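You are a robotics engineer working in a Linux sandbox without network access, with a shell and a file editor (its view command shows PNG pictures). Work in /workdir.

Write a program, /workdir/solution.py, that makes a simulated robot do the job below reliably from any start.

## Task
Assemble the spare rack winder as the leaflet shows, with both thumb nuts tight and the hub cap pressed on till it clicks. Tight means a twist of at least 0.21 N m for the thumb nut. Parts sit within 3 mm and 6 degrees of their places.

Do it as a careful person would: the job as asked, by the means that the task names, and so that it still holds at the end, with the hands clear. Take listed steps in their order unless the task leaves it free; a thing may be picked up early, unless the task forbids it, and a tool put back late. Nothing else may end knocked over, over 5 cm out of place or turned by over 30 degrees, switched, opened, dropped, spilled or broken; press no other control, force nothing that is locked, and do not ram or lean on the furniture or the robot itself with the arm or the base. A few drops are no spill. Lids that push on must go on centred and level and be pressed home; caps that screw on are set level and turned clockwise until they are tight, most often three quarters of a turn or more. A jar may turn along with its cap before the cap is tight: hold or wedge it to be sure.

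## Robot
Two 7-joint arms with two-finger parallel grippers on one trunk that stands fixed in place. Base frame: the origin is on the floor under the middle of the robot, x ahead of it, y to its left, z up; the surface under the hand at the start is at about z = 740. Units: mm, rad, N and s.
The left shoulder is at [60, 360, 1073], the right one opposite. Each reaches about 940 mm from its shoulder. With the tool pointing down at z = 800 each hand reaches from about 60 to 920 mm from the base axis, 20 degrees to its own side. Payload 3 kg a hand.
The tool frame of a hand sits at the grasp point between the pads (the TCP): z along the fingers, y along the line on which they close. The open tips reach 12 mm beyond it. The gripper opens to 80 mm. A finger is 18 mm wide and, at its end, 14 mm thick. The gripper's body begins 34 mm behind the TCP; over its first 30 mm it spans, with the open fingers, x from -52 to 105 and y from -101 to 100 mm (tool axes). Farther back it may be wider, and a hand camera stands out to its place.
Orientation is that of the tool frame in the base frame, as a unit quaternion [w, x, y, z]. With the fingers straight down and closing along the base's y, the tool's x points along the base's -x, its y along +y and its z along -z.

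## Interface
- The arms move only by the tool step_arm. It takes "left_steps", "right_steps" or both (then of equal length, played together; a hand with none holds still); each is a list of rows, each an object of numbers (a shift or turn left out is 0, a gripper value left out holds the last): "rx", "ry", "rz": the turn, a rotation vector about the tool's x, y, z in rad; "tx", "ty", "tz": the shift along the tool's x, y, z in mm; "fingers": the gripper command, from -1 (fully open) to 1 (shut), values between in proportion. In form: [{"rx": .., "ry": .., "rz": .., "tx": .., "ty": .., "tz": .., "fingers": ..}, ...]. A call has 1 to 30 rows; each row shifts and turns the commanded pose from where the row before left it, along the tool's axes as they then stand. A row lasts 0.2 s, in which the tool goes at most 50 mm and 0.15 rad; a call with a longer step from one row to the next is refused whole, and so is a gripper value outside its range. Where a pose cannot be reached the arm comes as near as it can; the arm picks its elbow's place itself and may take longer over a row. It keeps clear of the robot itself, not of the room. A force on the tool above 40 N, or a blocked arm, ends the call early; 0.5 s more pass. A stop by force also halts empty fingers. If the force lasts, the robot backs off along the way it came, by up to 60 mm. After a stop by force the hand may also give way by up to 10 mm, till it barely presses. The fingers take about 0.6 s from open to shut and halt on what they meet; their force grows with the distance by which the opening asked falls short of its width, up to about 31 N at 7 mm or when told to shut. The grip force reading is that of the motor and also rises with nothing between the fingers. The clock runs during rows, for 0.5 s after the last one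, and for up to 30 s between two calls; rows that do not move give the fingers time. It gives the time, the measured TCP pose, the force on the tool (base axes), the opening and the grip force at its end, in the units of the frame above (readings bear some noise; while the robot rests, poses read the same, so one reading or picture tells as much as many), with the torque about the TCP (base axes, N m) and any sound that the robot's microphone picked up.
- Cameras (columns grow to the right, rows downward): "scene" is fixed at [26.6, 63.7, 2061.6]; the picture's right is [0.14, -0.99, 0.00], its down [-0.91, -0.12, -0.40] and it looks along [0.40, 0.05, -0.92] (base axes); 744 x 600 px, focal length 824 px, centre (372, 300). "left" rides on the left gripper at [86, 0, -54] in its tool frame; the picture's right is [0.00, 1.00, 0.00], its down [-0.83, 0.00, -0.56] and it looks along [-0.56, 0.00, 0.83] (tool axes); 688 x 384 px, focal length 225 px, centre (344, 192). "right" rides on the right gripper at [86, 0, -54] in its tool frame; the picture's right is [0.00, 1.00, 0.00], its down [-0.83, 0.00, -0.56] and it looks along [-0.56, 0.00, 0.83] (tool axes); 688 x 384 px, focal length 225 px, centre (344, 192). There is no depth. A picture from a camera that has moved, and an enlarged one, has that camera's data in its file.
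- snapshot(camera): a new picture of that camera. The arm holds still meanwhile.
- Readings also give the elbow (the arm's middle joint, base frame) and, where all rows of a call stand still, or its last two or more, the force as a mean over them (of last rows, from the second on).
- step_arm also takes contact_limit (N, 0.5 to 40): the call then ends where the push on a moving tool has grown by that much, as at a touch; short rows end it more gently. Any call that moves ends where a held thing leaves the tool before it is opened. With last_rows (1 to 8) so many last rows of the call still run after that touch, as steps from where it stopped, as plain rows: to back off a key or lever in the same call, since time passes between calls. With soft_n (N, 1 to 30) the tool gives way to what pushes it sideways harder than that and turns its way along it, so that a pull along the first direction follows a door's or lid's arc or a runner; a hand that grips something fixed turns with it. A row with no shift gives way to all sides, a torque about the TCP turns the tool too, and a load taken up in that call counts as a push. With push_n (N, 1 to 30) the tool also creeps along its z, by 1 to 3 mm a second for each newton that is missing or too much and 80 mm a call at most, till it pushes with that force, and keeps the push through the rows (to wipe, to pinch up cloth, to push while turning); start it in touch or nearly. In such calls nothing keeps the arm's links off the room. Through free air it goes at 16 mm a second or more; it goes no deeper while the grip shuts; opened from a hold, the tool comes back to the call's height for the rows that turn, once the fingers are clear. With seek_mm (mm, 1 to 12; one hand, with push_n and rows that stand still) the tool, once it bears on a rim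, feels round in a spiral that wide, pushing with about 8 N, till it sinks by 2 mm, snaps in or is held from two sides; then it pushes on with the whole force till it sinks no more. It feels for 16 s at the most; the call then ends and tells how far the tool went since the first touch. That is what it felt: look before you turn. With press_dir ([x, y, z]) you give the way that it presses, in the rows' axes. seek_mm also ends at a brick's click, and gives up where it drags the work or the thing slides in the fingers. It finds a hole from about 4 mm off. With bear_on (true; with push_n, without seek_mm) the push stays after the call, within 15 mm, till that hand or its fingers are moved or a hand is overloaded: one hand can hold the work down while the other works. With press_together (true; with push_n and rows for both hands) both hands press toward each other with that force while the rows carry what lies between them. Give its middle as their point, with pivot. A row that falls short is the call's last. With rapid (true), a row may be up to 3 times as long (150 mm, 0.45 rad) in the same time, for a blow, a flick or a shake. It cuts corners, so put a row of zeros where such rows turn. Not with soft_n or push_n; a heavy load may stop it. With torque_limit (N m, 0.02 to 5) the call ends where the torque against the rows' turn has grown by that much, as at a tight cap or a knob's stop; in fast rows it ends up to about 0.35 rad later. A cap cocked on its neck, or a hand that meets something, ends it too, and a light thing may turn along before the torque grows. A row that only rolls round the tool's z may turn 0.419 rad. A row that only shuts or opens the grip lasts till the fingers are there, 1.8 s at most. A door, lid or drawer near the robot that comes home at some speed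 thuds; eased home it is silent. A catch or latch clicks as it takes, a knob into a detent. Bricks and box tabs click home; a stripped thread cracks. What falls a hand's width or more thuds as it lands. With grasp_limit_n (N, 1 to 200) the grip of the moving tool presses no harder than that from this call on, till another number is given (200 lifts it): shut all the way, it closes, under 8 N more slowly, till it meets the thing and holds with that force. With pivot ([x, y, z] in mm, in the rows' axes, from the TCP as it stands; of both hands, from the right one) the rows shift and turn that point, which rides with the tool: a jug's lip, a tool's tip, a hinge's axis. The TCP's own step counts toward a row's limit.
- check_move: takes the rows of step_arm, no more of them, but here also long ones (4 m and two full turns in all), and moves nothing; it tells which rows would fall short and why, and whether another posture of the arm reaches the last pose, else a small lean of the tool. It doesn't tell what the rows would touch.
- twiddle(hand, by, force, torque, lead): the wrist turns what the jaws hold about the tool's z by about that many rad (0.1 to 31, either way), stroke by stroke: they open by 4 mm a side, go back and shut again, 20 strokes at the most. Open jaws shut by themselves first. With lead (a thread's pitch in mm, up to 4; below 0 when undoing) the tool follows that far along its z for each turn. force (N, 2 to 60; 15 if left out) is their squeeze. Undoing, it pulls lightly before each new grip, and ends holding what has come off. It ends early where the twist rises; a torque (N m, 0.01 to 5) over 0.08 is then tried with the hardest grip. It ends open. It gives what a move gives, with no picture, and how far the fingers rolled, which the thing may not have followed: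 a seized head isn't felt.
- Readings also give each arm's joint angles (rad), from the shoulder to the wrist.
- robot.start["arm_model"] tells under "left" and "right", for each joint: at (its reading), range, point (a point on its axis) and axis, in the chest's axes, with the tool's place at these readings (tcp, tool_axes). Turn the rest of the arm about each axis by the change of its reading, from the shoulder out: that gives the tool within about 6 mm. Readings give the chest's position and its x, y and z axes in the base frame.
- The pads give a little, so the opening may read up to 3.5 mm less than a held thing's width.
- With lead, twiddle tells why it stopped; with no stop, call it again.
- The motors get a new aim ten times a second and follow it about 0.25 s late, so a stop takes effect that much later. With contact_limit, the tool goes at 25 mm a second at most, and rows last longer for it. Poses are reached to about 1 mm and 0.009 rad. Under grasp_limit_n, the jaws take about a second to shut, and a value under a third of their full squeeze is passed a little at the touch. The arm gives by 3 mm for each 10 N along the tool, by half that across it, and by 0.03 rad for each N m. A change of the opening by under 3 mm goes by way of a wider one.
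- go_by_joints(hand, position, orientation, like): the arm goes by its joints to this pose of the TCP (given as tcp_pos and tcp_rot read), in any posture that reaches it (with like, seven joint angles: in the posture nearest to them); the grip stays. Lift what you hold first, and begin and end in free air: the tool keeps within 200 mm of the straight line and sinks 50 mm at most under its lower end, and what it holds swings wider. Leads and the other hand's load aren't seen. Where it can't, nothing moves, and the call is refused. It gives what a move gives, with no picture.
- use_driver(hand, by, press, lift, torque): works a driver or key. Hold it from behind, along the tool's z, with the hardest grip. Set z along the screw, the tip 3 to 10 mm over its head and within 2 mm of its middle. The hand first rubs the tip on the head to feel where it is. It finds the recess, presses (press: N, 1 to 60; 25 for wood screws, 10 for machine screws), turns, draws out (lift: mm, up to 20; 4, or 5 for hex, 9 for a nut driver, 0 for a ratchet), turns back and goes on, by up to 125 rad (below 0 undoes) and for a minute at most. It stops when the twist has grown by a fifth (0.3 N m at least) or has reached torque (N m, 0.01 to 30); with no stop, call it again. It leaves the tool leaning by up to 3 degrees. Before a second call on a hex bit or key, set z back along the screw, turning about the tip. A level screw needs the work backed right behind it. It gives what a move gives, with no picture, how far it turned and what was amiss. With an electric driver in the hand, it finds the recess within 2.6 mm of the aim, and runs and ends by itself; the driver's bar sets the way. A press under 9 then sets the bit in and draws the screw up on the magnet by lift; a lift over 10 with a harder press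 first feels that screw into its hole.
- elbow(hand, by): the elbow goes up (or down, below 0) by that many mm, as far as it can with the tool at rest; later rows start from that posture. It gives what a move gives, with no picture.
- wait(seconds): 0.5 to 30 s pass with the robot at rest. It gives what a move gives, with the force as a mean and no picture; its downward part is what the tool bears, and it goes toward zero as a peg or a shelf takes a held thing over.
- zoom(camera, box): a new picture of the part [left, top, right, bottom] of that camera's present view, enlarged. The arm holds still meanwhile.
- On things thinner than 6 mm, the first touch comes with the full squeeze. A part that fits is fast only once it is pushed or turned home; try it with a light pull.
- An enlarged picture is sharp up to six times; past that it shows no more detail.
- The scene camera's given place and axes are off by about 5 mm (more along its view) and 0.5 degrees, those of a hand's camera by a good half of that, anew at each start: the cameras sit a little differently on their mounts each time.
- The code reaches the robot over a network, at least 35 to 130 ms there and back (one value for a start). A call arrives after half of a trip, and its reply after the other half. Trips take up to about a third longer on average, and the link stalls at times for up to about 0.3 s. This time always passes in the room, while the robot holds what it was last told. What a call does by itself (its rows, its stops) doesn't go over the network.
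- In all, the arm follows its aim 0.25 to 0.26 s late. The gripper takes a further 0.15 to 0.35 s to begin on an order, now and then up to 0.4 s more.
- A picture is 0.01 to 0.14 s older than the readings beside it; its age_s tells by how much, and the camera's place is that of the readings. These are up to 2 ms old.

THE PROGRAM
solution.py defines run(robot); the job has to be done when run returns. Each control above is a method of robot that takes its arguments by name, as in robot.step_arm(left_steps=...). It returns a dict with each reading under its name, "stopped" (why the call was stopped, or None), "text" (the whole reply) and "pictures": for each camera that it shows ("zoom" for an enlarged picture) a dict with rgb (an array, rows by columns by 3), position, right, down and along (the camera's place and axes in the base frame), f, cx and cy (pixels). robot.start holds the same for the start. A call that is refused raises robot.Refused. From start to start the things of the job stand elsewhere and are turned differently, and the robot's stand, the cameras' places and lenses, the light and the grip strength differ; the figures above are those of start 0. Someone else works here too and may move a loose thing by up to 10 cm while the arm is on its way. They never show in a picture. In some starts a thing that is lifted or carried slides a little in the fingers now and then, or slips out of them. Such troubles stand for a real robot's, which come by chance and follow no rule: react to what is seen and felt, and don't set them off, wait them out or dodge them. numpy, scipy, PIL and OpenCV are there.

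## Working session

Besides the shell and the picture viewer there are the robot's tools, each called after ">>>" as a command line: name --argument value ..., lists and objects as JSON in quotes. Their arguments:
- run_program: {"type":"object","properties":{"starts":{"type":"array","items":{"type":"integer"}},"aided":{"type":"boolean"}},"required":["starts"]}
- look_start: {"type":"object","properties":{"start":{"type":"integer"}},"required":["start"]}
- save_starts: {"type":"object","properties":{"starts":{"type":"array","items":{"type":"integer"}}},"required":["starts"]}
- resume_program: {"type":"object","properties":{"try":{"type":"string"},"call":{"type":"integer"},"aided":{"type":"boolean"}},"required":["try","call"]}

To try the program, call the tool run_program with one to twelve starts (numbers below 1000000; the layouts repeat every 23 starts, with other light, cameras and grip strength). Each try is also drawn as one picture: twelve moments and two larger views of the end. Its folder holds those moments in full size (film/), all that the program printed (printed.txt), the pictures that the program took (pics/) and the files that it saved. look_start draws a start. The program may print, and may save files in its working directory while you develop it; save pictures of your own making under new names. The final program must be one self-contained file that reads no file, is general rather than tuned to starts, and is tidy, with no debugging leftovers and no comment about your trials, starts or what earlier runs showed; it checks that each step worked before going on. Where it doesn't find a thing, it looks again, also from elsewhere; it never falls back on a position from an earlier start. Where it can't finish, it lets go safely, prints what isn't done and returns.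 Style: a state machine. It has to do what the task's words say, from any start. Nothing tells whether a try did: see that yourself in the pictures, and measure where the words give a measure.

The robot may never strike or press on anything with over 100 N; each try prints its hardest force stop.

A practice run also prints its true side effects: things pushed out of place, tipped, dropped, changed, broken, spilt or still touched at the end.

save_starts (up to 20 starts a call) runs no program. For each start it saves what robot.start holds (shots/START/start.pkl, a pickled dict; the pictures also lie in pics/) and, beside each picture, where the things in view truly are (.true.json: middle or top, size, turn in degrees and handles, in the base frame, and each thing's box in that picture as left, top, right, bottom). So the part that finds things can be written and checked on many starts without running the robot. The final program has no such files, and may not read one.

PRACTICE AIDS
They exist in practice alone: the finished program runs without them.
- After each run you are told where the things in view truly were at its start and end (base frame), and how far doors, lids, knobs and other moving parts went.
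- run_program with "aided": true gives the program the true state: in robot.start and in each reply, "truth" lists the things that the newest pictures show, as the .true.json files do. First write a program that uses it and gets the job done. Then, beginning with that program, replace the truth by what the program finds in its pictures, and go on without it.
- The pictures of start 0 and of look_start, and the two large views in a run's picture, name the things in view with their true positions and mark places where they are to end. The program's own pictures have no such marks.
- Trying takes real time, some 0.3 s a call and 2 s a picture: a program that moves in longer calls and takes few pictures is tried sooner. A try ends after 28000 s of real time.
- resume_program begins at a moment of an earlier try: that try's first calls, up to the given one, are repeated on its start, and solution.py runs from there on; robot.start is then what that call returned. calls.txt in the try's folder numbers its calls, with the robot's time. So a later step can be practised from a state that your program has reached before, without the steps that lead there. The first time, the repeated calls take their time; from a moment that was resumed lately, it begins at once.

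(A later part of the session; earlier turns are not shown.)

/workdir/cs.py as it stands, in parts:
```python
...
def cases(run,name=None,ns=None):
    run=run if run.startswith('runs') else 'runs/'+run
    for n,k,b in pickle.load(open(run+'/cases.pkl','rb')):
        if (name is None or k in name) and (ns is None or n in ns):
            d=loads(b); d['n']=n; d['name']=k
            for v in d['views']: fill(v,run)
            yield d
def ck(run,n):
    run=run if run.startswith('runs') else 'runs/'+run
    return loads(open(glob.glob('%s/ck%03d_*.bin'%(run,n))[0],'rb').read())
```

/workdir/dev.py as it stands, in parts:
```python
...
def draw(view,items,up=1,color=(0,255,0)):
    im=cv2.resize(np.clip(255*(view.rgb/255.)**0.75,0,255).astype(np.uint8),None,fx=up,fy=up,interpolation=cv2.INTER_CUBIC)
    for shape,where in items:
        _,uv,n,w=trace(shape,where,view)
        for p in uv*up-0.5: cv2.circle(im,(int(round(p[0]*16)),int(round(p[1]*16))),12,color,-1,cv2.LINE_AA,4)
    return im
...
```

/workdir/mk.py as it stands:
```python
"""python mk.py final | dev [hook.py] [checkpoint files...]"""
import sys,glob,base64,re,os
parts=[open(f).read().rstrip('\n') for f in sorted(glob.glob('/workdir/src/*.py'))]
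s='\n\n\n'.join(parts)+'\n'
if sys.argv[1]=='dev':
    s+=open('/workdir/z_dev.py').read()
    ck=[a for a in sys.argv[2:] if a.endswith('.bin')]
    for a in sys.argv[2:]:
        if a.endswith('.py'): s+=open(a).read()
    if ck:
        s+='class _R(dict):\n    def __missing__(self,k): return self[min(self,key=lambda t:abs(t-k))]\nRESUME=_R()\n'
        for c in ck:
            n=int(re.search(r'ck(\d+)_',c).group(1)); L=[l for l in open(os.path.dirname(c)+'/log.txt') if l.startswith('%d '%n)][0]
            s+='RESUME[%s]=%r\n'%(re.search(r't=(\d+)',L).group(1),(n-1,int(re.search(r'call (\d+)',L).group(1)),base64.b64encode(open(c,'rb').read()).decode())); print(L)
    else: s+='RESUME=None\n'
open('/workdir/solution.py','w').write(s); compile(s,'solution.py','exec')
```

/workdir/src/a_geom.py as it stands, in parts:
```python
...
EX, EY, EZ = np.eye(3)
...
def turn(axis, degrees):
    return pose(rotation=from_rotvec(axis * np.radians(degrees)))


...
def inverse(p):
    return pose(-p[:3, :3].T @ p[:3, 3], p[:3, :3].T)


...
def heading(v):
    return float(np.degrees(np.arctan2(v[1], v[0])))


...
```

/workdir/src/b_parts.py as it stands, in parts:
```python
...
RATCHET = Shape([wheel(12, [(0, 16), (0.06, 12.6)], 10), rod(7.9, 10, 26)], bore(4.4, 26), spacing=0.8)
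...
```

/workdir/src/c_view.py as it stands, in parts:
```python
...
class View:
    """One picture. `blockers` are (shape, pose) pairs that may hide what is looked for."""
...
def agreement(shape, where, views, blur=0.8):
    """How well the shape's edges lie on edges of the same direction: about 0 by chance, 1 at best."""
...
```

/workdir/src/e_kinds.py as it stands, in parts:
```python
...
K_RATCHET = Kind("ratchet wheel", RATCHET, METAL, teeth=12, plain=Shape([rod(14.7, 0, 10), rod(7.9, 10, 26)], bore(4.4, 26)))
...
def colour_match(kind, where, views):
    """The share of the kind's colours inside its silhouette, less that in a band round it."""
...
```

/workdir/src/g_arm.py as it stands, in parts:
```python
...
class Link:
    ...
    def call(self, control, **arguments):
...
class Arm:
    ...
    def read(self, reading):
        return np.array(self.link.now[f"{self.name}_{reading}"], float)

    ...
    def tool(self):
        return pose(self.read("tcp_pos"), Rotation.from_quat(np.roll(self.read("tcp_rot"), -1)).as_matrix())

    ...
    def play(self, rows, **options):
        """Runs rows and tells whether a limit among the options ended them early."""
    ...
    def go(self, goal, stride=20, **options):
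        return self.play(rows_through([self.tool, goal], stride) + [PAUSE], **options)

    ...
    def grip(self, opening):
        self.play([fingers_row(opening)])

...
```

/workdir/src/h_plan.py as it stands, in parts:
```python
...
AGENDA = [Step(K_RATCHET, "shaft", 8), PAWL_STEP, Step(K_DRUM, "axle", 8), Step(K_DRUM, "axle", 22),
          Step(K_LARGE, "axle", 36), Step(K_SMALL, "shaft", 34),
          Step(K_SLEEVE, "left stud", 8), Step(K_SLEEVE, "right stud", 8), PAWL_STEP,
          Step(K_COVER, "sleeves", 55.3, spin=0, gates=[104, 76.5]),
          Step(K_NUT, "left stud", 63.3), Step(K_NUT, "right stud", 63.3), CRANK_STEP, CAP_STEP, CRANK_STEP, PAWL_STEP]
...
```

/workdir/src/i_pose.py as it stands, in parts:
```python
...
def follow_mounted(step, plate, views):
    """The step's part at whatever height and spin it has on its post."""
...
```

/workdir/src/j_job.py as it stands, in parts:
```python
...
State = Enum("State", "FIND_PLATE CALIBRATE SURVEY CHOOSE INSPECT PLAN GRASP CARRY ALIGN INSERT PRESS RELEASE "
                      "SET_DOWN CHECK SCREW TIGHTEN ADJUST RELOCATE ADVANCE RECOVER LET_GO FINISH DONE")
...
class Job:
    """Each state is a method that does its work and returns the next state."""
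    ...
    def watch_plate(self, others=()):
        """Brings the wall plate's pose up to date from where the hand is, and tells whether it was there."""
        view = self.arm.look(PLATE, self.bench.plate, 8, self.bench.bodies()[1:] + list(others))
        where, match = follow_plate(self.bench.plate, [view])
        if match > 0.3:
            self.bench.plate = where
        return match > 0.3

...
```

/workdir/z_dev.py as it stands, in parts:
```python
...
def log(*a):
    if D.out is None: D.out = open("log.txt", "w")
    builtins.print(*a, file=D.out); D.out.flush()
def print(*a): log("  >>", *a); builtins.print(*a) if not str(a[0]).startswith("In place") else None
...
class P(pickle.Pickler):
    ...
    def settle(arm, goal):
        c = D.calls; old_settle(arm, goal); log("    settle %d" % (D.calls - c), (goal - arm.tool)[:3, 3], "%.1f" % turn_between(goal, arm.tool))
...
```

```bash
cd /workdir; awk '/CHOOSE \[spacer sleeve on the left/{f=1} f' runs/018_start0/log.txt | grep -v "settle\|ADVANCE\|CHOOSE\|In place\|RELEASE" | cut -c1-150 | sed 's/ call.*t=/ t=/; s/ real.*//' | head -220
```

```text
65 INSPECT [spacer sleeve on the left stud] t=433
    examine p220 spacer sleeve [500.1 -20.2 740.9] t[0.1 0.3] y2.5 off 1.4 L1.19 2.5s
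66 PLAN [spacer sleeve on the left stud] t=440
    grasp left c0 lean0 op34 h0 [500. -20. 784.] tilt0 tw-24 st499
67 GRASP [spacer sleeve on the left stud] t=440
    loose p223 [0.1 0.9] L1.16
68 CARRY [spacer sleeve on the left stud] t=458
    held p231 d [-1.5 -0.   1.4] r [-0.  -0.1 -0.5] L1.16 op16.5 0.5s
    placing c0 [618. 144. 793.] tilt0 tw-17 st514 part [618.  142.4 748.2] t[ 0. -0.] y30.0
69 ALIGN [spacer sleeve on the left stud] t=461
    held p234 d [ 1.2  0.  -0.5] r [-0.1  0.3 -0.4] L1.18 op16.5 0.5s
    plate p235 moved [-0.1  0.4] yaw -89.94 m0.81
70 INSERT [spacer sleeve on the left stud] t=467
    at [-72.8  -0.    9. ] t[ 0.4 -0.2] y120.1 F [-0.4 -0.2  0. ]
72 CHECK [spacer sleeve on the left stud] t=474
    plate p245 moved [-0.4 -0.2] yaw -90.06 m0.76
    mounted p244 [-72.    0.1   8.2] t[-0.   0.1] y-2.2 L0.65 0.3s
75 INSPECT [spacer sleeve on the right stud] t=476
    examine p249 spacer sleeve [489.2 -81.9 740.1] t[-0.2  0.2] y-0.1 off 0.5 L1.26 2.6s
76 PLAN [spacer sleeve on the right stud] t=483
    grasp left c0 lean0 op34 h0 [489. -82. 783.] tilt0 tw-4 st533
77 GRASP [spacer sleeve on the right stud] t=483
    loose p252 [-0.4  0.4] L1.24
78 CARRY [spacer sleeve on the right stud] t=499
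    held p257 d [-0.7  0.3  0.4] r [-0.4 -0.1 -0. ] L1.18 op16.4 0.6s
    placing c9 [615.   0. 821.] tilt1 tw43 st576 part [617.4  -1.4 777.1] t[-0. -0.] y59.9
79 ALIGN [spacer sleeve on the right stud] t=504
    held p260 d [ 0.2  0.  -0.1] r [-0.1  0.1 -0.1] L1.11 op16.4 0.6s
    plate p261 moved [ 0.2 -0.1] yaw -89.88 m0.80
80 INSERT [spacer sleeve on the right stud] t=509
    at [72.3 -0.4 37.4] t[ 0.1 -0.3] y149.7 F [ 3.1 -0.6  1.5]
82 CHECK [spacer sleeve on the right stud] t=514
    plate p270 moved [-0.  -0.5] yaw -90.01 m0.81
    mounted p269 [72.   0.   9.1] t[-0.1  0.1] y1.1 L0.65 0.4s
85 CHECK [pawl on the pin] t=516
    plate p273 moved [0.1 0.1] yaw -90.01 m0.76
    mounted p272 [ 49.9 -29.9   8.5] t[-0.1  0.1] y160.2 L0.72 0.9s
88 INSPECT [cover plate on the sleeves] t=519
    examine p278 cover plate [ 713.2 -189.7  756.8] t[ 0.3 -0.2] y-90.0 off 0.1 L1.13 3.5s
89 PLAN [cover plate on the sleeves] t=532
    grasp right c15 lean0 op60 h0 [ 713. -190.  769.] tilt0 tw30 st594
90 GRASP [cover plate on the sleeves] t=532
    loose p281 [-0.2  0.3] L1.09
91 CARRY [cover plate on the sleeves] t=547
    held p286 d [-0.3  0.2 -0.2] r [-0.1 -0.2 -0. ] L1.04 op43.5 0.7s
    placing c4 [618.  69. 820.] tilt1 tw7 st617 part [617.7  70.1 806.7] t[-0.  0.] y-90.0
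92 ALIGN [cover plate on the sleeves] t=551
    held p289 d [-0.   0.  -0.1] r [ 0.  -0.1  0. ] L0.98 op43.5 0.9s
    plate p290 moved [-0.4  0.5] yaw -90.20 m0.81
93 INSERT [cover plate on the sleeves] t=557
    at [ 0.4  0.2 80.9] t[0.3 0.2] y-0.1 F [-0.2  0.1 -1.2]
94 ALIGN [cover plate on the sleeves] t=559
    held p296 d [-0. -0.  0.] r [0.1 0.1 0. ] L0.97 op43.5 1.0s
    plate p297 moved [ 0.1 -0.1] yaw -90.22 m0.65
95 INSERT [cover plate on the sleeves] t=562
    at [ 0.5  0.5 67.8] t[0.2 0.1] y-0.1 F [ 0.9  0.2 -1.5]
97 CHECK [cover plate on the sleeves] t=566
    plate p304 moved [0.3 0.2] yaw -90.19 m0.84
    mounted p303 [-0.   0.2 55.7] t[0.  0.1] y-0.1 L0.70 0.5s
100 INSPECT [thumb nut on the left stud] t=568
    examine p309 thumb nut [773.4  84.1 740.4] t[-1.   0.6] y-6.6 off 0.4 L1.13 2.6s
    examine p309 small gear [761.1  78.4 750.5] t92 y128.7 off 4.5 L0.42 3.7s
101 PLAN [thumb nut on the left stud] t=582
    grasp left c10 lean-12 op43 h0 [772.  85. 758.] tilt12 tw50 st645
102 GRASP [thumb nut on the left stud] t=582
    loose p312 [-0.8  0.3] L1.14
103 CARRY [thumb nut on the left stud] t=602
    held p320 d [-0.8 -0.2  0.8] r [ 0.  -0.7 -0.1] L1.09 op26.9 0.6s
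    placing c3 [615. 143. 827.] tilt11 tw57 st471 part [617.9 142.7 809.5] t[ 0. -0.] y-0.2
104 ALIGN [thumb nut on the left stud] t=606
    held p323 d [ 0. -0.  0.] r [ 0.   0.  -0.2] L1.03 op26.9 0.8s
    plate p324 moved [-0.5 -0.4] yaw -90.02 m0.70
105 INSERT [thumb nut on the left stud] t=609
    at [-72.1   0.1  70.8] t[-0.1 -0.1] y90.1 F [ 3.2 -2.1  0.1]
107 CHECK [thumb nut on the left stud] t=613
    plate p332 moved [0.3 0.2] yaw -89.74 m0.82
    mounted p331 [-72.   -0.   70.8] t[ 0. -0.] y0.1 L1.15 0.4s
108 SCREW [thumb nut on the left stud] t=615
    plate p334 moved [-0.4  0.4] yaw -89.86 m0.75
    plate p339 moved [-0.2 -0.4] yaw -89.68 m0.73
    mounted p340 [-72.   -0.   70.3] t[ 0. -0.] y0.7 L1.03 0.3s
    plate p347 moved [0.1 0.5] yaw -89.75 m0.75
    mounted p348 [-71.9  -0.   69.7] t[ 0.1 -0. ] y-2.0 L0.91 0.3s
    plate p355 moved [-0.2 -0.3] yaw -89.44 m0.75
    mounted p356 [-72.   -0.   68.5] t[ 0. -0.] y-4.0 L1.02 0.3s
    plate p361 moved [-0.1 -0.3] yaw -89.36 m0.75
    mounted p362 [-72.   -0.   67.5] t[ 0. -0.] y-0.4 L1.03 0.3s
    plate p368 moved [-0.1  0.2] yaw -89.56 m0.74
    mounted p369 [-72.   -0.   66.9] t[ 0. -0.] y2.1 L0.99 0.2s
    plate p375 moved [-0.1  0.1] yaw -89.48 m0.74
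    mounted p376 [-72.   -0.   66.2] t[ 0. -0.] y-2.3 L1.02 0.3s
    plate p381 moved [-0.2  0.1] yaw -89.58 m0.75
    mounted p382 [-71.9  -0.   64.9] t[ 0. -0.] y-3.1 L1.01 0.3s
    plate p388 moved [0.2 0.4] yaw -89.50 m0.75
    mounted p389 [-71.9  -0.   64.2] t[ 0. -0.] y-3.1 L0.99 0.4s
    plate p395 moved [-0.2  0.4] yaw -89.43 m0.74
    mounted p396 [-71.9  -0.   63.5] t[ 0.1 -0. ] y-3.2 L1.04 0.3s
    stop: stopped in row 8 (left hand): the torque grew by the amount asked; the commanded pose is now the measured one [616.1 143.6 820.3] [-0.2  0.3
    plate p400 moved [0.1 0.3] yaw -89.49 m0.75
    mounted p401 [-71.9  -0.   63.1] t[ 0.1 -0.1] y-2.1 L0.97 0.3s
109 TIGHTEN [thumb nut on the left stud] t=736
    F [ 3.8 -0.5  0. ] Tz 0.51 fastened True
111 CHECK [thumb nut on the left stud] t=753
    plate p419 moved [ 0.5 -0.7] yaw -89.58 m0.79
    mounted p418 [-72.   -0.   63.4] t[ 0.  -0.1] y-1.1 L1.09 0.4s
114 INSPECT [thumb nut on the right stud] t=754
    examine p423 thumb nut [ 440.2 -169.7  740.3] t[-0.4  0.6] y-0.8 off 0.6 L1.09 2.4s
    examine p423 small gear [ 446.3 -173.3  751.2] t93 y-118.3 off 4.6 L0.43 3.7s
115 PLAN [thumb nut on the right stud] t=762
    grasp left c2 lean0 op43 h0 [ 440. -170.  758.] tilt0 tw42 st573
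116 GRASP [thumb nut on the right stud] t=762
    loose p426 [-0.7  0.2] L1.09
117 CARRY [thumb nut on the right stud] t=781
    held p431 d [-0.2  0.1  0.2] r [-0.1 -0.5  0.1] L1.07 op26.9 0.8s
    placing c2 [617.  -1. 827.] tilt1 tw36 st579 part [617.6  -0.9 809.5] t[-0.  0.] y15.4
118 ALIGN [thumb nut on the right stud] t=785
    held p434 d [ 0.1  0.  -0.1] r [-0.2  0.2  0.1] L1.04 op26.9 0.8s
    plate p435 moved [-0.2  0.4] yaw -89.73 m0.79
119 INSERT [thumb nut on the right stud] t=791
    stop: stopped in row 4 (left hand): the force on the tool changed by as much as was asked; the commanded pose now li [616.7  -0.3 828.1] [0.5 0.5 
    at [71.8 -0.3 70.7] t[ 0.4 -0.1] y104.9 F [0.5 0.5 0.9]
121 CHECK [thumb nut on the right stud] t=795
    plate p445 moved [-0.5 -0.2] yaw -89.54 m0.85
    mounted p444 [72.   0.  70.8] t[-0.1  0. ] y3.1 L1.10 0.3s
122 SCREW [thumb nut on the right stud] t=797
    plate p447 moved [0.3 0.1] yaw -89.57 m0.84
    plate p456 moved [-1.1 -0.1] yaw -90.03 m0.79
    mounted p457 [72.  -0.  70.5] t[ 0. -0.] y2.0 L0.99 0.3s
    plate p463 moved [-0.1 -0. ] yaw -90.12 m0.80
    mounted p464 [72.  -0.  69.5] t[-0. -0.] y0.1 L1.01 0.3s
    plate p470 moved [0.1 0.1] yaw -90.12 m0.79
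    mounted p471 [72.   0.  68.5] t[-0.1  0. ] y0.2 L0.99 0.4s
    plate p479 moved [0.  0.2] yaw -90.00 m0.77
    mounted p480 [72.   0.  67.5] t[-0. -0.] y2.5 L0.99 0.2s
    plate p487 moved [0.6 0.3] yaw -89.89 m0.78
    mounted p488 [72.   0.  66.8] t[-0.  0.] y0.1 L1.02 0.3s
    plate p494 moved [-0.1 -0.1] yaw -89.88 m0.78
    mounted p495 [72.  -0.  65.9] t[-0. -0.] y-1.1 L1.00 0.3s
    plate p500 moved [-0.1  0. ] yaw -89.75 m0.77
    mounted p501 [72.  -0.  64.9] t[ 0. -0.] y-0.5 L0.96 0.3s
    plate p506 moved [-0.2 -0.2] yaw -89.73 m0.78
    mounted p507 [72.  -0.  64.1] t[-0. -0.] y-0.6 L0.98 0.3s
    plate p512 moved [0.1 0.2] yaw -89.80 m0.76
    mounted p513 [72.  -0.  63.1] t[-0. -0.] y0.8 L1.00 0.4s
    stop: stopped in row 8 (left hand): the torque grew by the amount asked; the commanded pose is now the measured one [616.3   0.2 821.1] [-1.3  0.6
    plate p517 moved [0.3 0.2] yaw -89.93 m0.78
    mounted p518 [72.   0.  63.2] t[-0. -0.] y-1.5 L0.96 0.4s
123 TIGHTEN [thumb nut on the right stud] t=923
    F [-1.2 -0.7  1.8] Tz 0.42 fastened True
125 CHECK [thumb nut on the right stud] t=943
    plate p537 moved [ 0.3 -0.6] yaw -89.87 m0.83
    mounted p536 [72.   0.  63.2] t[-0.  0.] y-1.4 L1.09 0.4s
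128 INSPECT [crank handle on the shaft] t=945
    examine p541 crank handle [632.6 -81.2 759.2] t90 y-101.5 off 0.7 L0.99 6.1s
129 PLAN [crank handle on the shaft] t=951
    grasp left c58 lean-42 op34 h1 [ 563. -149.  765.] tilt48 tw-92 st559
130 GRASP [crank handle on the shaft] t=951
    loose p545 [0.9 0.3] L1.12
131 CARRY [crank handle on the shaft] t=980
    held p553 d [-0.1  0.  -1.6] r [-0.6  3.  -0.5] L1.11 op16.6 1.1s
    placing c19 [675.  -9. 858.] tilt45 tw-75 st699 part [616.5  46.4 803.3] t[-0.  0.] y-49.9
132 ALIGN [crank handle on the shaft] t=990
    held p557 d [-0.2 -0.1  0.2] r [-0.2 -1.2 -0.7] L0.53 op16.6 0.9s
    plate p558 moved [0.2 0.4] yaw -89.81 m0.73
133 INSERT [crank handle on the shaft] t=994
    at [26.  -1.  63.7] t[-0.5  1.3] y40.5 F [0.3 0.3 0.2]
135 CHECK [crank handle on the shaft] t=999
    plate p566 moved [-0.2  0. ] yaw -89.89 m0.82
    mounted p565 [25.   0.  63.9] t[0.2 0.1] y40.3 L0.82 1.2s
138 INSPECT [hub cap on the shaft] t=1004
    examine p571 hub cap [706.8 -62.8 749.9] t[0.7 0.5] y-1.5 off 1.3 L1.28 2.6s
139 PLAN [hub cap on the shaft] t=1020
    grasp right c10 lean12 op37 h0 [709. -63. 765.] tilt12 tw-77 st669
140 GRASP [hub cap on the shaft] t=1020
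    loose p574 [0.1 0.2] L1.28
141 CARRY [hub cap on the shaft] t=1034
    held p579 d [-0.6  0.2  0.5] r [ 0.1 -1.   0.1] L1.16 op19.8 0.4s
    placing c4 [617.  49. 848.] tilt13 tw-15 st646 part [616.5  46.8 833.2] t[-0. -0.] y75.1
142 ALIGN [hub cap on the shaft] t=1040
    held p582 d [0.2 0.  0.1] r [-0.   1.8 -0.1] L1.17 op19.8 0.5s
    plate p583 moved [ 0.1 -0. ] yaw -89.89 m0.81
143 INSERT [hub cap on the shaft] t=1043
    at [24.8  0.1 96. ] t[-1.7  0.7] y164.7 F [0.4 0.4 0.5]
144 PRESS [hub cap on the shaft] t=1045
    ~ heard: snap
    F [-0.4  0.9  7.3] Tz 0.01 fastened True
146 CHECK [hub cap on the shaft] t=1055
    plate p598 moved [0.3 0.1] yaw -90.06 m0.86
    mounted p597 [25.  -0.  94.7] t[ 0. -0.] y1.2 L1.31 0.3s
149 CHECK [crank handle on the shaft] t=1057
    plate p601 moved [-0.6  0.2] yaw -89.92 m0.83
    mounted p600 [25.   0.  63.6] t[0.2 0.2] y38.0 L0.85 0.8s
152 CHECK [pawl on the pin] t=1060
    plate p604 moved [ 0.5 -0.5] yaw -90.03 m0.83
    mounted p603 [ 50.  -30.    9.4] t[0. 0.] y159.6 L0.79 0.5s
154 FINISH [] t=1064
```

View /workdir/runs/018_start0/film.png

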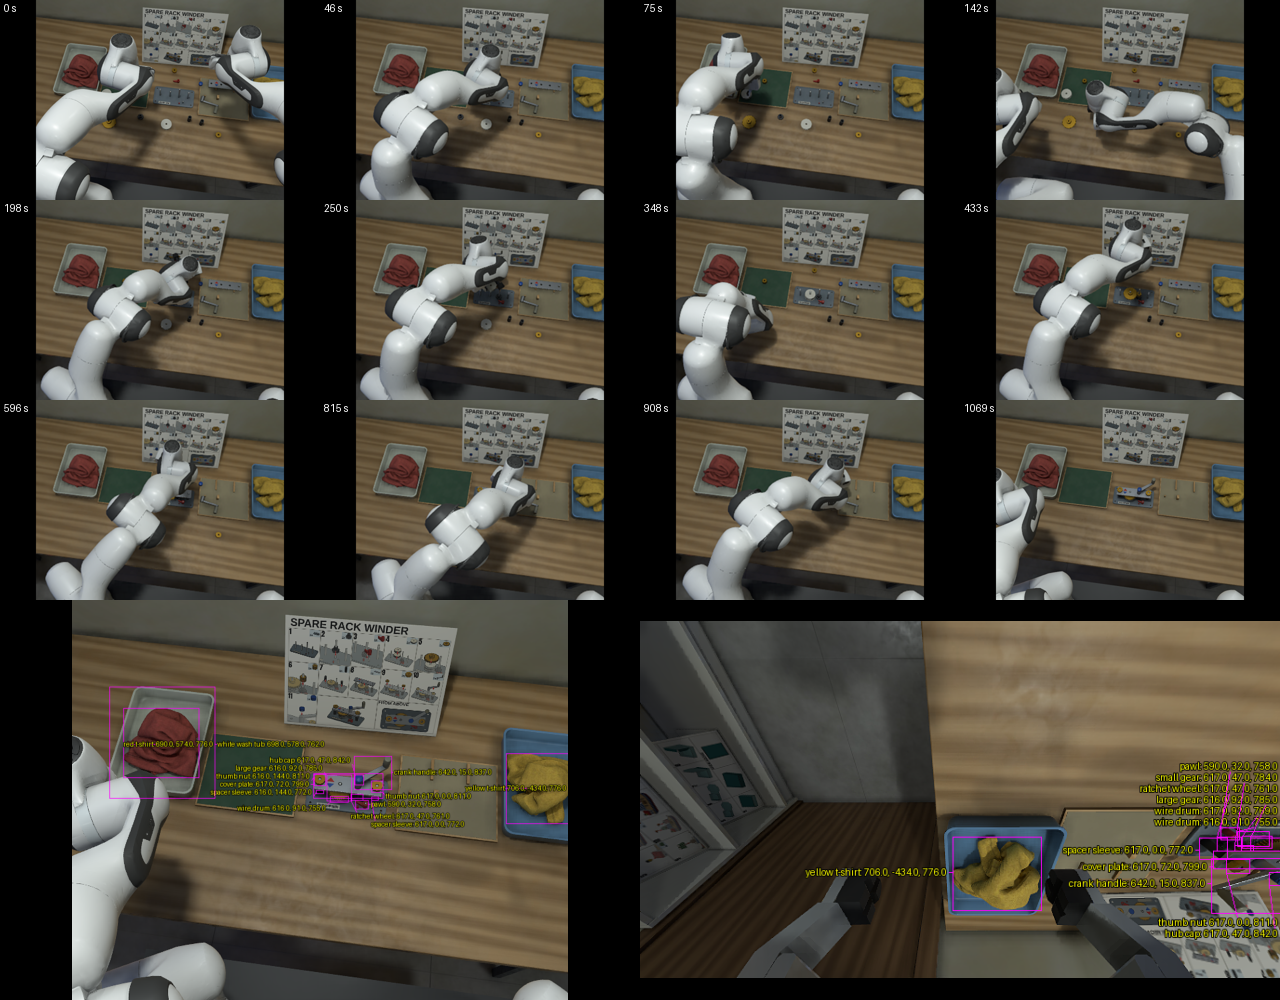

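```bash
cd /workdir && cat > lg.sh <<'E'
#!/bin/bash
# lg.sh run from to
awk -v a=$2 -v b=${3:-9999} '/^[0-9]/{n=$1} n>=a&&n<=b' runs/$1/log.txt | grep -v "settle\|ADVANCE\|CHOOSE\|In place\|RELEASE" | sed 's/ call.*t=/ t=/; s/ real.*//; s/stopped in row \([0-9]*\) ([a-z]* hand): \(.\{20\}\).*\(\[.*\[\)/r\1 \2 \3/; s/  */ /g; s/ [0-9.]*s$//' | cut -c1-${W:-170}
E
chmod +x lg.sh; grep -n "^[0-9]* \(SCREW\|TIGHTEN\|RECOVER\|RELOCATE\|ADJUST\)" runs/018_start1/log.txt | sed 's/ call.*t=/ t=/; s/ real.*//' | tr '\n' ';' | cut -c1-1500; echo; ./lg.sh 018_start1 106 122 | grep -v "plate p" | head -60
```

```text
256:108 SCREW [thumb nut on the left stud] t=601;290:109 TIGHTEN [thumb nut on the left stud] t=721;296:112 SCREW [thumb nut on the left stud] t=769;303:113 TIGHTEN [thumb nut on the left stud] t=782;309:116 SCREW [thumb nut on the left stud] t=831;316:117 TIGHTEN [thumb nut on the left stud] t=844;322:120 SCREW [thumb nut on the left stud] t=891;329:121 TIGHTEN [thumb nut on the left stud] t=908;335:124 SCREW [thumb nut on the left stud] t=954;342:125 TIGHTEN [thumb nut on the left stud] t=965;348:128 SCREW [thumb nut on the left stud] t=1011;355:129 TIGHTEN [thumb nut on the left stud] t=1024;361:132 SCREW [thumb nut on the left stud] t=1071;368:133 TIGHTEN [thumb nut on the left stud] t=1086;374:136 SCREW [thumb nut on the left stud] t=1132;381:137 TIGHTEN [thumb nut on the left stud] t=1145;387:140 SCREW [thumb nut on the left stud] t=1192;394:141 TIGHTEN [thumb nut on the left stud] t=1203;400:144 SCREW [thumb nut on the left stud] t=1252;407:145 TIGHTEN [thumb nut on the left stud] t=1266;413:148 SCREW [thumb nut on the left stud] t=1313;420:149 TIGHTEN [thumb nut on the left stud] t=1329;426:152 SCREW [thumb nut on the left stud] t=1375;433:153 TIGHTEN [thumb nut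 on the left stud] t=1390;439:156 SCREW [thumb nut on the left stud] t=1437;446:157 TIGHTEN [thumb nut on the left stud] t=1450;452:160 SCREW [thumb nut on the left stud] t=1497;459:161 TIGHTEN [thumb nut on the left stud] t=1508;465:164 SCREW [thumb nut on the left stud] t=1555;472:165 TIGHTEN [thumb nut on th

107 CHECK [thumb nut on the left stud] t=599
 mounted p312 [-72. 0. 71.] t[ 0. -0.] y-0.4 L1.12
108 SCREW [thumb nut on the left stud] t=601
 mounted p323 [-72. 0. 70.3] t[0. 0.] y-0.1 L0.97
 mounted p329 [-72. 0. 69.7] t[-0. 0.] y-2.0 L0.98
 mounted p335 [-72. -0. 69.] t[ 0. -0.] y0.9 L0.94
 mounted p342 [-72. -0. 68.] t[ 0. -0.] y3.0 L0.95
 mounted p348 [-72. 0. 67.2] t[-0. 0.] y0.7 L0.96
 mounted p354 [-72. -0. 66.] t[ 0. -0.] y-0.6 L0.95
 mounted p360 [-72. -0. 65.1] t[ 0. -0.] y-0.4 L0.98
 mounted p368 [-72. 0. 64.3] t[-0. 0.] y-4.0 L0.95
 mounted p374 [-72. 0. 63.8] t[ 0. -0.] y-1.2 L0.93
 stop: r12 the torque grew by t [618. 91.8 820.9] [-0.2 -1.1 0.7]
 mounted p378 [-72. 0. 63.4] t[-0. 0.] y-2.8 L0.96
109 TIGHTEN [thumb nut on the left stud] t=721
 F [-0.9 -0.2 -0.3] Tz 0.09 fastened False
111 CHECK [thumb nut on the left stud] t=767
 mounted p423 [-72. -0. 63.6] t[ 0. -0.] y-2.5 L1.08
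112 SCREW [thumb nut on the left stud] t=769
 stop: r3 the torque grew by t [618.4 92.2 820.7] [ 0.1 1.5 -0.8]
 mounted p434 [-72. 0. 63.3] t[-0. 0.] y4.4 L0.95
113 TIGHTEN [thumb nut on the left stud] t=782
 F [-0.4 1.4 0.3] Tz -0.09 fastened False
115 CHECK [thumb nut on the left stud] t=828
 mounted p479 [-72. -0. 63.7] t[ 0. -0.] y-1.1 L1.07
116 SCREW [thumb nut on the left stud] t=831
 stop: r3 the torque grew by t [619.3 92.3 821.1] [-0.8 -0.3 2.1]
 mounted p490 [-72. 0. 63.5] t[-0. 0.] y-0.5 L0.95
117 TIGHTEN [thumb nut on the left stud] t=844
 F [-1.1 2.6 -0.2] Tz -0.12 fastened False
119 CHECK [thumb nut on the left stud] t=889
 mounted p535 [-72. -0. 63.6] t[-0. -0.] y-0.8 L1.06
120 SCREW [thumb nut on the left stud] t=891
 stop: r4 the torque grew by t [618.4 92.9 821.8] [-0.6 -0.4 0.1]
 mounted p545 [-72. 0. 63.4] t[-0. 0.] y-1.2 L0.95
121 TIGHTEN [thumb nut on the left stud] t=908
 F [ 0.3 0.1 -1. ] Tz -0.04 fastened False
```

```bash
cd /workdir && grep "^[0-9]* \(SCREW\|TIGHTEN\|RECOVER\|RELOCATE\|ADJUST\|SET_DOWN\|SURVEY\)\| F \[.*Tz" runs/018_start3/log.txt runs/018_start5/log.txt -h | sed 's/ call.*t=/ t=/; s/ real.*//; s/thumb nut on the//' | tr '\n' ';' | cut -c1-3000; echo; ./lg.sh 018_start3 10 24
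```

```text
3 SURVEY [ratchet wheel on the shaft] t=58;13 SURVEY [ratchet wheel on the shaft] t=178;19 SURVEY [ratchet wheel on the shaft] t=307;21 SURVEY [ratchet wheel on the shaft] t=359;126 SCREW [ left stud] t=958;127 TIGHTEN [ left stud] t=1096;    F [1.3 0.  1.6] Tz 0.37 fastened True;140 SCREW [ right stud] t=1172;141 TIGHTEN [ right stud] t=1306;    F [ 0.8  3.6 -1. ] Tz 0.25 fastened False;144 SCREW [ right stud] t=1354;145 TIGHTEN [ right stud] t=1372;    F [-0.7  0.  -0.8] Tz 0.28 fastened False;148 SCREW [ right stud] t=1421;149 TIGHTEN [ right stud] t=1442;    F [2.8 0.3 1.9] Tz -0.17 fastened False;152 SCREW [ right stud] t=1490;153 TIGHTEN [ right stud] t=1506;    F [ 3.1 -0.4 -2.8] Tz -0.06 fastened False;156 SCREW [ right stud] t=1554;157 TIGHTEN [ right stud] t=1571;    F [ 0.3 -0.1  0.7] Tz -0.09 fastened False;160 SCREW [ right stud] t=1620;161 TIGHTEN [ right stud] t=1638;    F [-4.3  0.3  2. ] Tz 0.34 fastened True;176 ADJUST [crank handle on the shaft] t=1730;    F [-1.  -0.3  7.7] Tz -0.03 fastened True;3 SURVEY [ratchet wheel on the shaft] t=56;13 SURVEY [ratchet wheel on the shaft] t=173;121 SCREW [ left stud] t=815;122 TIGHTEN [ left stud] t=942;    F [ 0.8 -0.9 -0.3] Tz 0.48 fastened True;135 SCREW [ right stud] t=1006;136 TIGHTEN [ right stud] t=1124;    F [-2.3  0.5 -2. ] Tz 0.36 fastened True;145 SET_DOWN [crank handle on the shaft] t=1173;150 SURVEY [crank handle on the shaft] t=1207;160 SURVEY [crank handle on the shaft] t=1328;170 ADJUST [crank handle on the shaft] t=1424;    F [ 0.8 -1.8  9.6] Tz -0.03 fastened True;

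10 INSERT [ratchet wheel on the shaft] t=161
 at [24.8 0.5 55.1] t[ 0.4 -1.1] y75.1 F [2.2 2.5 0. ]
12 CHECK [ratchet wheel on the shaft] t=167
 plate p78 moved [-0.1 0.6] yaw -89.82 m0.72
 mounted p77 [25. -0. 8.4] t[ 0.1 -0. ] y14.7 L0.48
 mounted p80 [25. 0. 8.4] t[0.1 0. ] y13.8 L0.38
 mounted p82 [25.1 0. 8.6] t[0.1 0.1] y13.4 L0.34
 >> The ratchet wheel on the shaft does not show.
13 SURVEY [ratchet wheel on the shaft] t=178
 found 29s plate [ 713 -140] t1 1.06, gear [687 431] t1 1.15, drum [686 320] t2 1.30, drum [558 305] t4 1.25, pawl [756 353] t4 1.02, cap [ 426 -178] t3 1.21, nut [721 13
15 INSPECT [ratchet wheel on the shaft] t=219
 examine p111 ratchet wheel [618.3 95. 748.4] t[-0.2 -0. ] y14.4 off 0.4 L0.55
 examine p113 ratchet wheel [618.3 95. 748.4] t[-0.1 0. ] y14.6 off 0.4 L0.53
16 PLAN [ratchet wheel on the shaft] t=266
 grasp right c60 lean48 op32 h0 [615. 95. 779.] tilt48 tw86 st562
17 GRASP [ratchet wheel on the shaft] t=266
 loose p116 [-0.3 0.2] L0.21
 >> The ratchet wheel does not show under the hand.
18 INSPECT [ratchet wheel on the shaft] t=287
 examine p120 ratchet wheel [618. 94.9 748.6] t[ 0.5 -0.2] y15.3 off 0.3 L0.48
 examine p122 ratchet wheel [618. 94.9 748.5] t[ 0.2 -0. ] y15.2 off 0.3 L0.49
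 >> The ratchet wheel is not where it seemed to be.
19 SURVEY [ratchet wheel on the shaft] t=307
 found 28s plate [ 713 -140] t2 1.09, gear [687 431] t1 1.15, drum [686 320] t4 1.31, drum [558 306] t3 1.24, pawl [755 352] t6 1.03, cap [ 426 -178] t4 1.19, nut [721 13
21 SURVEY [ratchet wheel on the shaft] t=359
 found 25s plate [ 713 -140] t2 1.13, gear [687 431] t3 1.15, drum [686 320] t3 1.30, drum [558 305] t3 1.23, pawl [755 353] t1 1.03, cap [ 426 -177] t4 1.22, nut [721 13
23 INSPECT [ratchet wheel on the shaft] t=427
 examine p176 ratchet wheel [618. 94.7 748.3] t[ 0.1 -0.2] y15.1 off 1.0 L0.54
 examine p178 ratchet wheel [618. 94.7 748.4] t[0.1 0.4] y15.0 off 1.0 L0.50
24 PLAN [ratchet wheel on the shaft] t=472
 grasp right c67 lean48 op32 h0 [614. 95. 780.] tilt48 tw81 st566
```

```bash
cd /workdir && export OMP_NUM_THREADS=1 && ./lg.sh 018_start5 138 175 | grep -v "plate p\|found"; python - <<'E'
from cs import *
ims=[]
for r,n in (('018_start3',12),('018_start2',12),('018_start6',12)):
    d=list(cases(r,['mounted'],[n]))[-1]
    for v in d['views']:
        print(r,v.n,'%.2f %.2f'%(agreement(RATCHET,d['result'].where,[v],1.5),colour_match(K_RATCHET,d['result'].where,[v])),end=' | ')
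        ims.append(cv2.resize(draw(v,[(RATCHET,d['result'].where)] if len(ims)%3==2 else []),(450,380)))
cv2.imwrite('v/a.png',np.vstack([np.hstack(ims[i:i+3]) for i in range(0,9,3)])[...,::-1])
E
```

```text
138 CHECK [thumb nut on the right stud] t=1141
 mounted p607 [72. -0. 63.2] t[ 0. -0.] y-1.2 L0.64
141 INSPECT [crank handle on the shaft] t=1143
 examine p612 crank handle [524.4 39.9 749.8] t90 y113.5 off 0.7 L0.77
142 PLAN [crank handle on the shaft] t=1149
 grasp right c92 lean-96 op36 h2 [527. 41. 754.] tilt6 tw-63 st519
143 GRASP [crank handle on the shaft] t=1149
 loose p615 [-0.1 -0.1] L0.80
144 CARRY [crank handle on the shaft] t=1169
 held p621 d [-0.2 0.3 0. ] r [ 0.6 -0.5 0.3] L0.80 op19.1
 placing c91 [403. -10. 756.] tilt6 tw-61 st397 part [400.3 -10.7 750.6] t89 y119.8
145 SET_DOWN [crank handle on the shaft] t=1173
 held p624 d [-0.3 -0. 0.3] r [-0.1 0. -0.1] L0.84 op19.1
146 INSPECT [crank handle on the shaft] t=1178
 examine p631 crank handle [400.7 -10.8 750. ] t89 y119.4 off 0.6 L0.94
147 PLAN [crank handle on the shaft] t=1183
 grasp left c65 lean-48 op34 h1 [409. 86. 756.] tilt41 tw98 st451
148 GRASP [crank handle on the shaft] t=1194
 loose p635 [-0.2 0.1] L-0.01
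 >> The crank handle does not show under the hand.
149 INSPECT [crank handle on the shaft] t=1200
 examine p639 crank handle [453.9 71.6 751.2] t91 y-90.4 off 10.8 L0.03
 >> The crank handle is not where it seemed to be.
150 SURVEY [crank handle on the shaft] t=1207
152 INSPECT [crank handle on the shaft] t=1247
 examine p668 crank handle [366.1 -41.2 750. ] t89 y147.8 off 0.7 L1.01
153 PLAN [crank handle on the shaft] t=1257
 grasp left c80 lean60 op36 h2 [371. -33. 756.] tilt29 tw-38 st412
154 GRASP [crank handle on the shaft] t=1268
 loose p672 [-0.2 -0.4] L0.80
155 CARRY [crank handle on the shaft] t=1278
 held p676 d [5.1 0.2 2.9] r [-0.1 10.6 -0.5] L0.54 op19.4
 placing c14 [623. 51. 823.] tilt50 tw101 st642 part [615.7 44.9 813.3] t[-0. 0.] y-50.9
156 ALIGN [crank handle on the shaft] t=1287
 held p680 d [0.2 0. 1.6] r [ 0.1 3.7 -0.1] L0.83 op19.4
157 INSERT [crank handle on the shaft] t=1292
 stop: r3 the force on the too [624.3 51.9 857.3] [0.5 1.2 0.3]
 stop: r3 it sank and bears ag [620.1 48.7 843.2] [1. 0.1 0.6]
 at [28.3 -4.7 92.3] t[-0.3 0.8] y39.2 F [1. 0.1 0.6]
 ~ heard: thud
159 CHECK [crank handle on the shaft] t=1314
 mounted p690 [25. 0. 78.8] t[ 0.1 -0. ] y-1.1 L0.12
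 mounted p693 [25. -0. 85.4] t[ 0. -0.] y-133.5 L0.04
 mounted p695 [ 25. 0. 101.1] t[0. 0.1] y171.0 L0.05
 >> The crank handle on the shaft does not show.
160 SURVEY [crank handle on the shaft] t=1328
162 INSPECT [crank handle on the shaft] t=1366
 examine p724 crank handle [772.1 -42. 753.9] t81 y147.4 off 3.6 L0.88
163 PLAN [crank handle on the shaft] t=1378
 grasp right c101 lean54 op36 h2 [769. -45. 764.] tilt30 tw-6 st616
164 GRASP [crank handle on the shaft] t=1378
 loose p727 [-0.3 -0.6] L0.75
165 CARRY [crank handle on the shaft] t=1399
 held p733 d [ 1. 0.2 -0.1] r [0.5 0.5 0.8] L0.78 op19.1
 placing c29 [609. 38. 827.] tilt54 tw148 st491 part [615.9 44.8 822.2] t[-0. 0.] y-51.1
166 ALIGN [crank handle on the shaft] t=1408
 held p737 d [-1.7 0. 0.6] r [-0.4 -1.1 -0.1] L1.05 op19.1
167 INSERT [crank handle on the shaft] t=1412
 at [25.2 0. 80.5] t[-0.8 0.7] y40.0 F [-0.7 0.4 0.4]
169 CHECK [crank handle on the shaft] t=1417
 mounted p745 [25. 0. 63.1] t[-0.1 0.1] y95.4 L0.92
170 ADJUST [crank handle on the shaft] t=1424
172 CHECK [crank handle on the shaft] t=1442
 mounted p756 [25. -0. 63.6] t[0.1 0.1] y40.6 L0.73
175 INSPECT [hub cap on the shaft] t=1444
 examine p761 hub cap [ 465.8 -128.7 740.4] t[-0.4 -0.9] y-8.6 off 0.7 L1.27
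018_start3 77 0.44 0.00 | 018_start3 80 0.31 0.00 | 018_start3 82 0.26 0.00 | 018_start2 74 0.32 0.00 | 018_start2 77 0.35 0.00 | 018_start2 79 0.50 0.00 | 018_start6 73 0.41 0.00 | 018_start6 76 0.28 0.00 | 018_start6 78 0.21 0.00 | 
```

View /workdir/v/a.png

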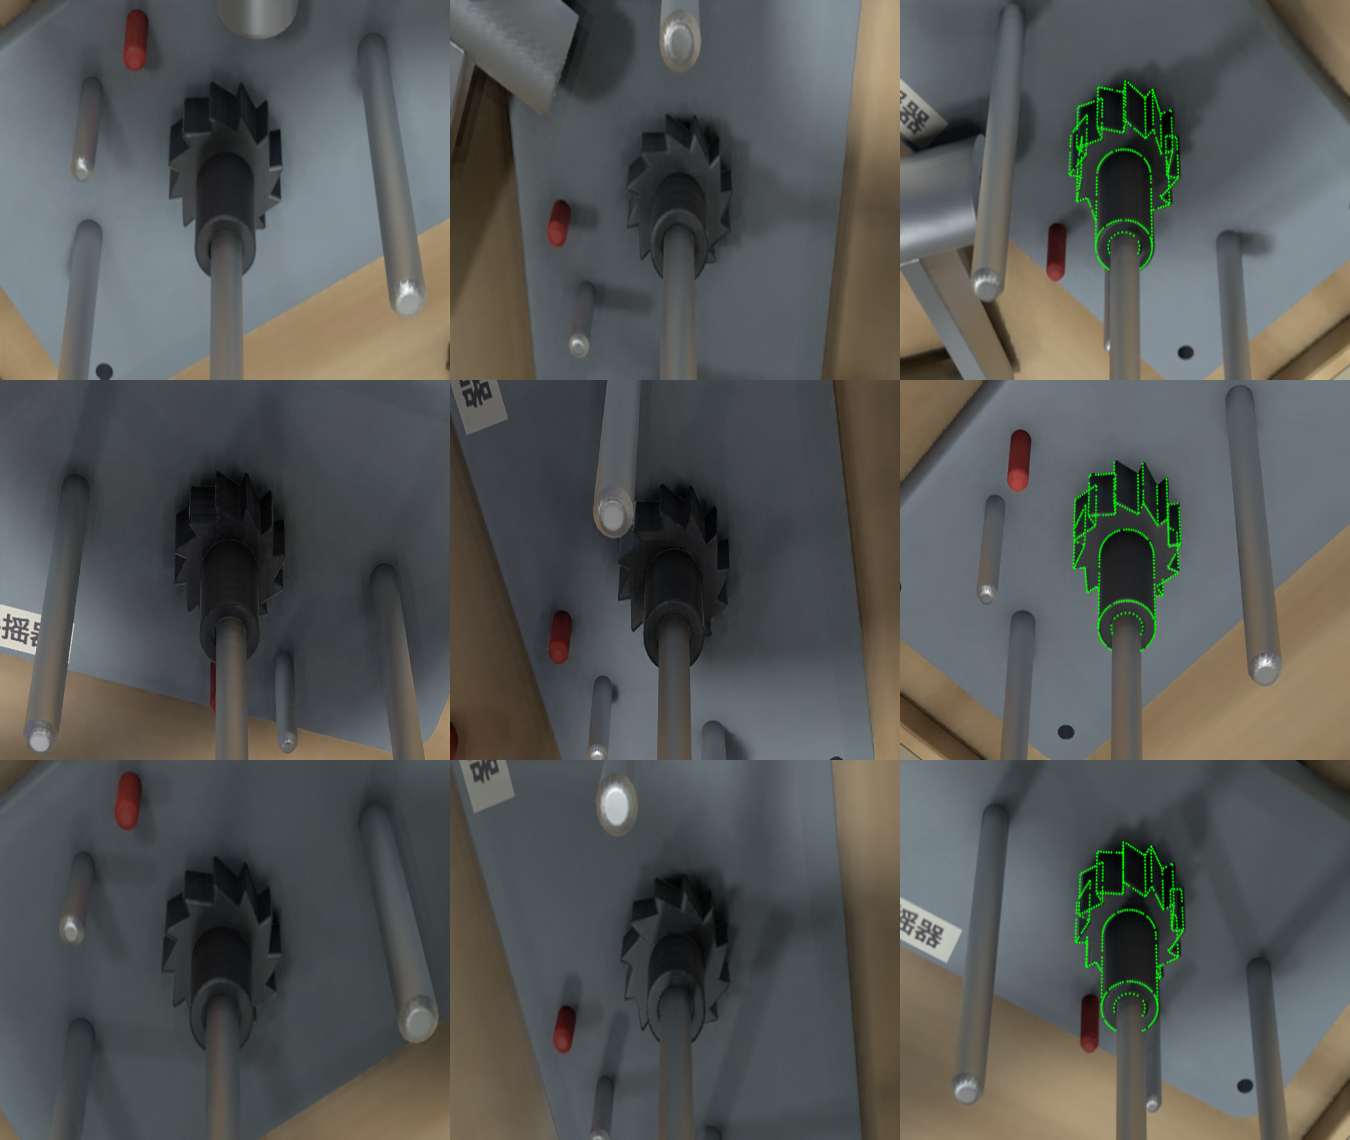

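```bash
cd /workdir && ls runs/018_start1/ck112* && cat > hk1.py <<'E'
def _tighten(job):
    arm = job.arm; L = job.link
    def rd(tag): log("   ", tag, "yaw %.2f" % heading(arm.tool[:3, 0]), "Tz %.3f" % arm.read("wrist_torque")[2], "F", arm.read("force"), "op %.1f gf %.1f" % (arm.opening, arm.read("grip_force")))
    def curve(tag, n, d):
        out = []
        for _ in range(n):
            arm.play([{"rz": d}]); out.append("%.1f:%.2f" % (heading(arm.tool[:3, 0]), arm.read("wrist_torque")[2]))
        log("   ", tag, " ".join(out))
    home = arm.tool
    def back(a=0):
        arm.grip(40); arm.go(home @ turn(EZ, a)); arm.settle(home @ turn(EZ, a))
    rd("open"); arm.grip(0); rd("shut")
    curve("slip", 24, 0.02)
    for lim in (0.25, 0.32, 0.45):
        back(); arm.grip(0); rd("shut")
        s = arm.play([{"rz": 0.03}] * 16, torque_limit=lim); rd("limit %.2f %s" % (lim, s))
    back(70); arm.grip(0); arm.play([{"rz": -0.1}] * 12); rd("undone")
    back(); arm.grip(0); curve("grow", 36, 0.05)
    back(20)
    r = L.call("twiddle", hand=arm.name, by=1.5, force=30, torque=0.3, lead=1.25); log(r["text"]); rd("twiddled")
    back(20)
    r = L.call("twiddle", hand=arm.name, by=1.5, force=60, torque=0.5); log(r["text"]); rd("twiddled")
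    job.watch_plate()
    return State.DONE
Job.tighten = _tighten
E
python mk.py dev hk1.py runs/018_start1/ck112*
```

```text
runs/018_start1/ck112_424.bin
112 SCREW [thumb nut on the left stud] call 424 t=769 real 1341
```

```bash
cd /workdir && export OMP_NUM_THREADS=1 && cat > m1.py <<'E'
from cs import *
ST=list(dict.fromkeys(AGENDA)); out={}
def bare(v,bodies):
    w=View.__new__(View); w.__dict__.update(v.__dict__); w.blockers=v.blockers[:3]+bodies; w.cache={k:x for k,x in v.cache.items() if k!='materials'}; return w
for r in sys.argv[1:]:
    seen=set(); C=list(cases(r,['mounted']))
    for d in C:
        st=d['step']; v=d['views'][-1]; W=d['result'].where
        if (st,len(d['views'])) in seen: continue
        seen.add((st,len(d['views'])))
        out.setdefault((st.kind.name,'present'),[]).append((agreement(st.kind.shape,W,d['views'],1.5),agreement(st.kind.shape,W,[v],1.5)))
    for d in cases(r,['plate']):
        if not glob.glob('%s/ck%03d_*'%(r,d['n'])): continue
        job,s=ck(r,d['n'])
        if s is not State.CHECK: continue
        todo=[x for x in ST if x not in job.bench.mounted][:1]
        if not todo or (todo[0],'a') in seen: continue
        st=todo[0]; seen.add((st,'a'))
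        t=follow_mounted(st,d['result'][0],d['views'])
        out.setdefault((st.kind.name,'absent'),[]).append((agreement(st.kind.shape,t.where,d['views'],1.5),(inverse(d['result'][0])@t.where)[2,3]-st.seat))
for k in sorted(out): print(k,' '.join('%.2f/%.2f'%x for x in out[k]))
E
(python m1.py runs/018_start0 runs/018_start1 runs/018_start3 runs/018_start5 runs/018_start2 runs/018_start6 > v/m1.txt 2>&1 &)
```

```text
(no output)
```

>>> resume_program --try "018_start1" --call 424

```text
start 1: the program ran to its end; ended at 1099 s after 220 calls; force stops 0; side effects: none; picture: runs/019_start1/film.png
truly, at the start (base frame, mm): wire drum middle [426.0, 211.0, 747.0], turned 41.0 degrees; wire drum middle [743.0, 90.0, 747.0], turned -104.0 degrees; large gear middle [865.0, 330.0, 749.0], turned -20.0 degrees; ratchet wheel middle [494.0, 33.0, 753.0], turned 166.0 degrees; small gear middle [577.0, 207.0, 759.0], turned -5.0 degrees; pawl middle [391.0, 385.0, 750.0], turned 36.0 degrees; spacer sleeve middle [380.0, -226.0, 764.0], turned -119.0 degrees; spacer sleeve middle [835.0, -303.0, 764.0], turned -142.0 degrees; cover plate middle [713.0, -240.0, 761.0], turned -90.0 degrees; crank handle middle [756.0, -120.0, 755.0], turned 148.0 degrees; thumb nut middle [444.0, -241.0, 747.0], turned -98.0 degrees; thumb nut middle [516.0, 89.0, 747.0], turned 17.0 degrees; hub cap middle [579.0, -344.0, 757.0], turned 46.0 degrees; beige parts board middle [643.0, -240.0, 755.0], turned -90.0 degrees; green parts board middle [632.0, 274.0, 744.0], turned -91.0 degrees; winder wall plate middle [618.0, 20.0, 792.0], turned -90.0 degrees
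truly, at the end (base frame, mm): wire drum middle [618.0, 47.0, 755.0], turned 25.0 degrees; wire drum middle [618.0, 46.0, 769.0], turned -149.0 degrees; large gear middle [618.0, 46.0, 785.0], turned -19.0 degrees; ratchet wheel middle [617.0, 2.0, 761.0], turned 150.0 degrees; small gear middle [577.0, 207.0, 759.0], turned -5.0 degrees; pawl middle [591.0, -14.0, 758.0], turned -111.0 degrees; spacer sleeve middle [380.0, -226.0, 764.0], turned -119.0 degrees; spacer sleeve middle [617.0, -46.0, 772.0], turned -112.0 degrees; cover plate middle [713.0, -240.0, 761.0], turned -90.0 degrees; crank handle middle [756.0, -120.0, 755.0], turned 148.0 degrees; thumb nut middle [444.0, -241.0, 747.0], turned -98.0 degrees; thumb nut middle [618.0, 98.0, 811.0], turned 28.0 degrees; hub cap middle [579.0, -344.0, 757.0], turned 46.0 degrees; winder wall plate middle [618.0, 26.0, 792.0], turned -90.0 degrees; green parts board middle [632.0, 274.0, 744.0], turned -91.0 degrees; winder leaflet middle [893.0, 20.0, 873.0], turned -90.0 degrees
The thumb nut on the left stud does not show.
Not done: thumb nut on the left stud.
Not done: thumb nut on the right stud.
Not done: crank handle on the shaft.
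Not done: hub cap on the shaft.
end: states 126 calls 644 real 1286 cpu 37
```

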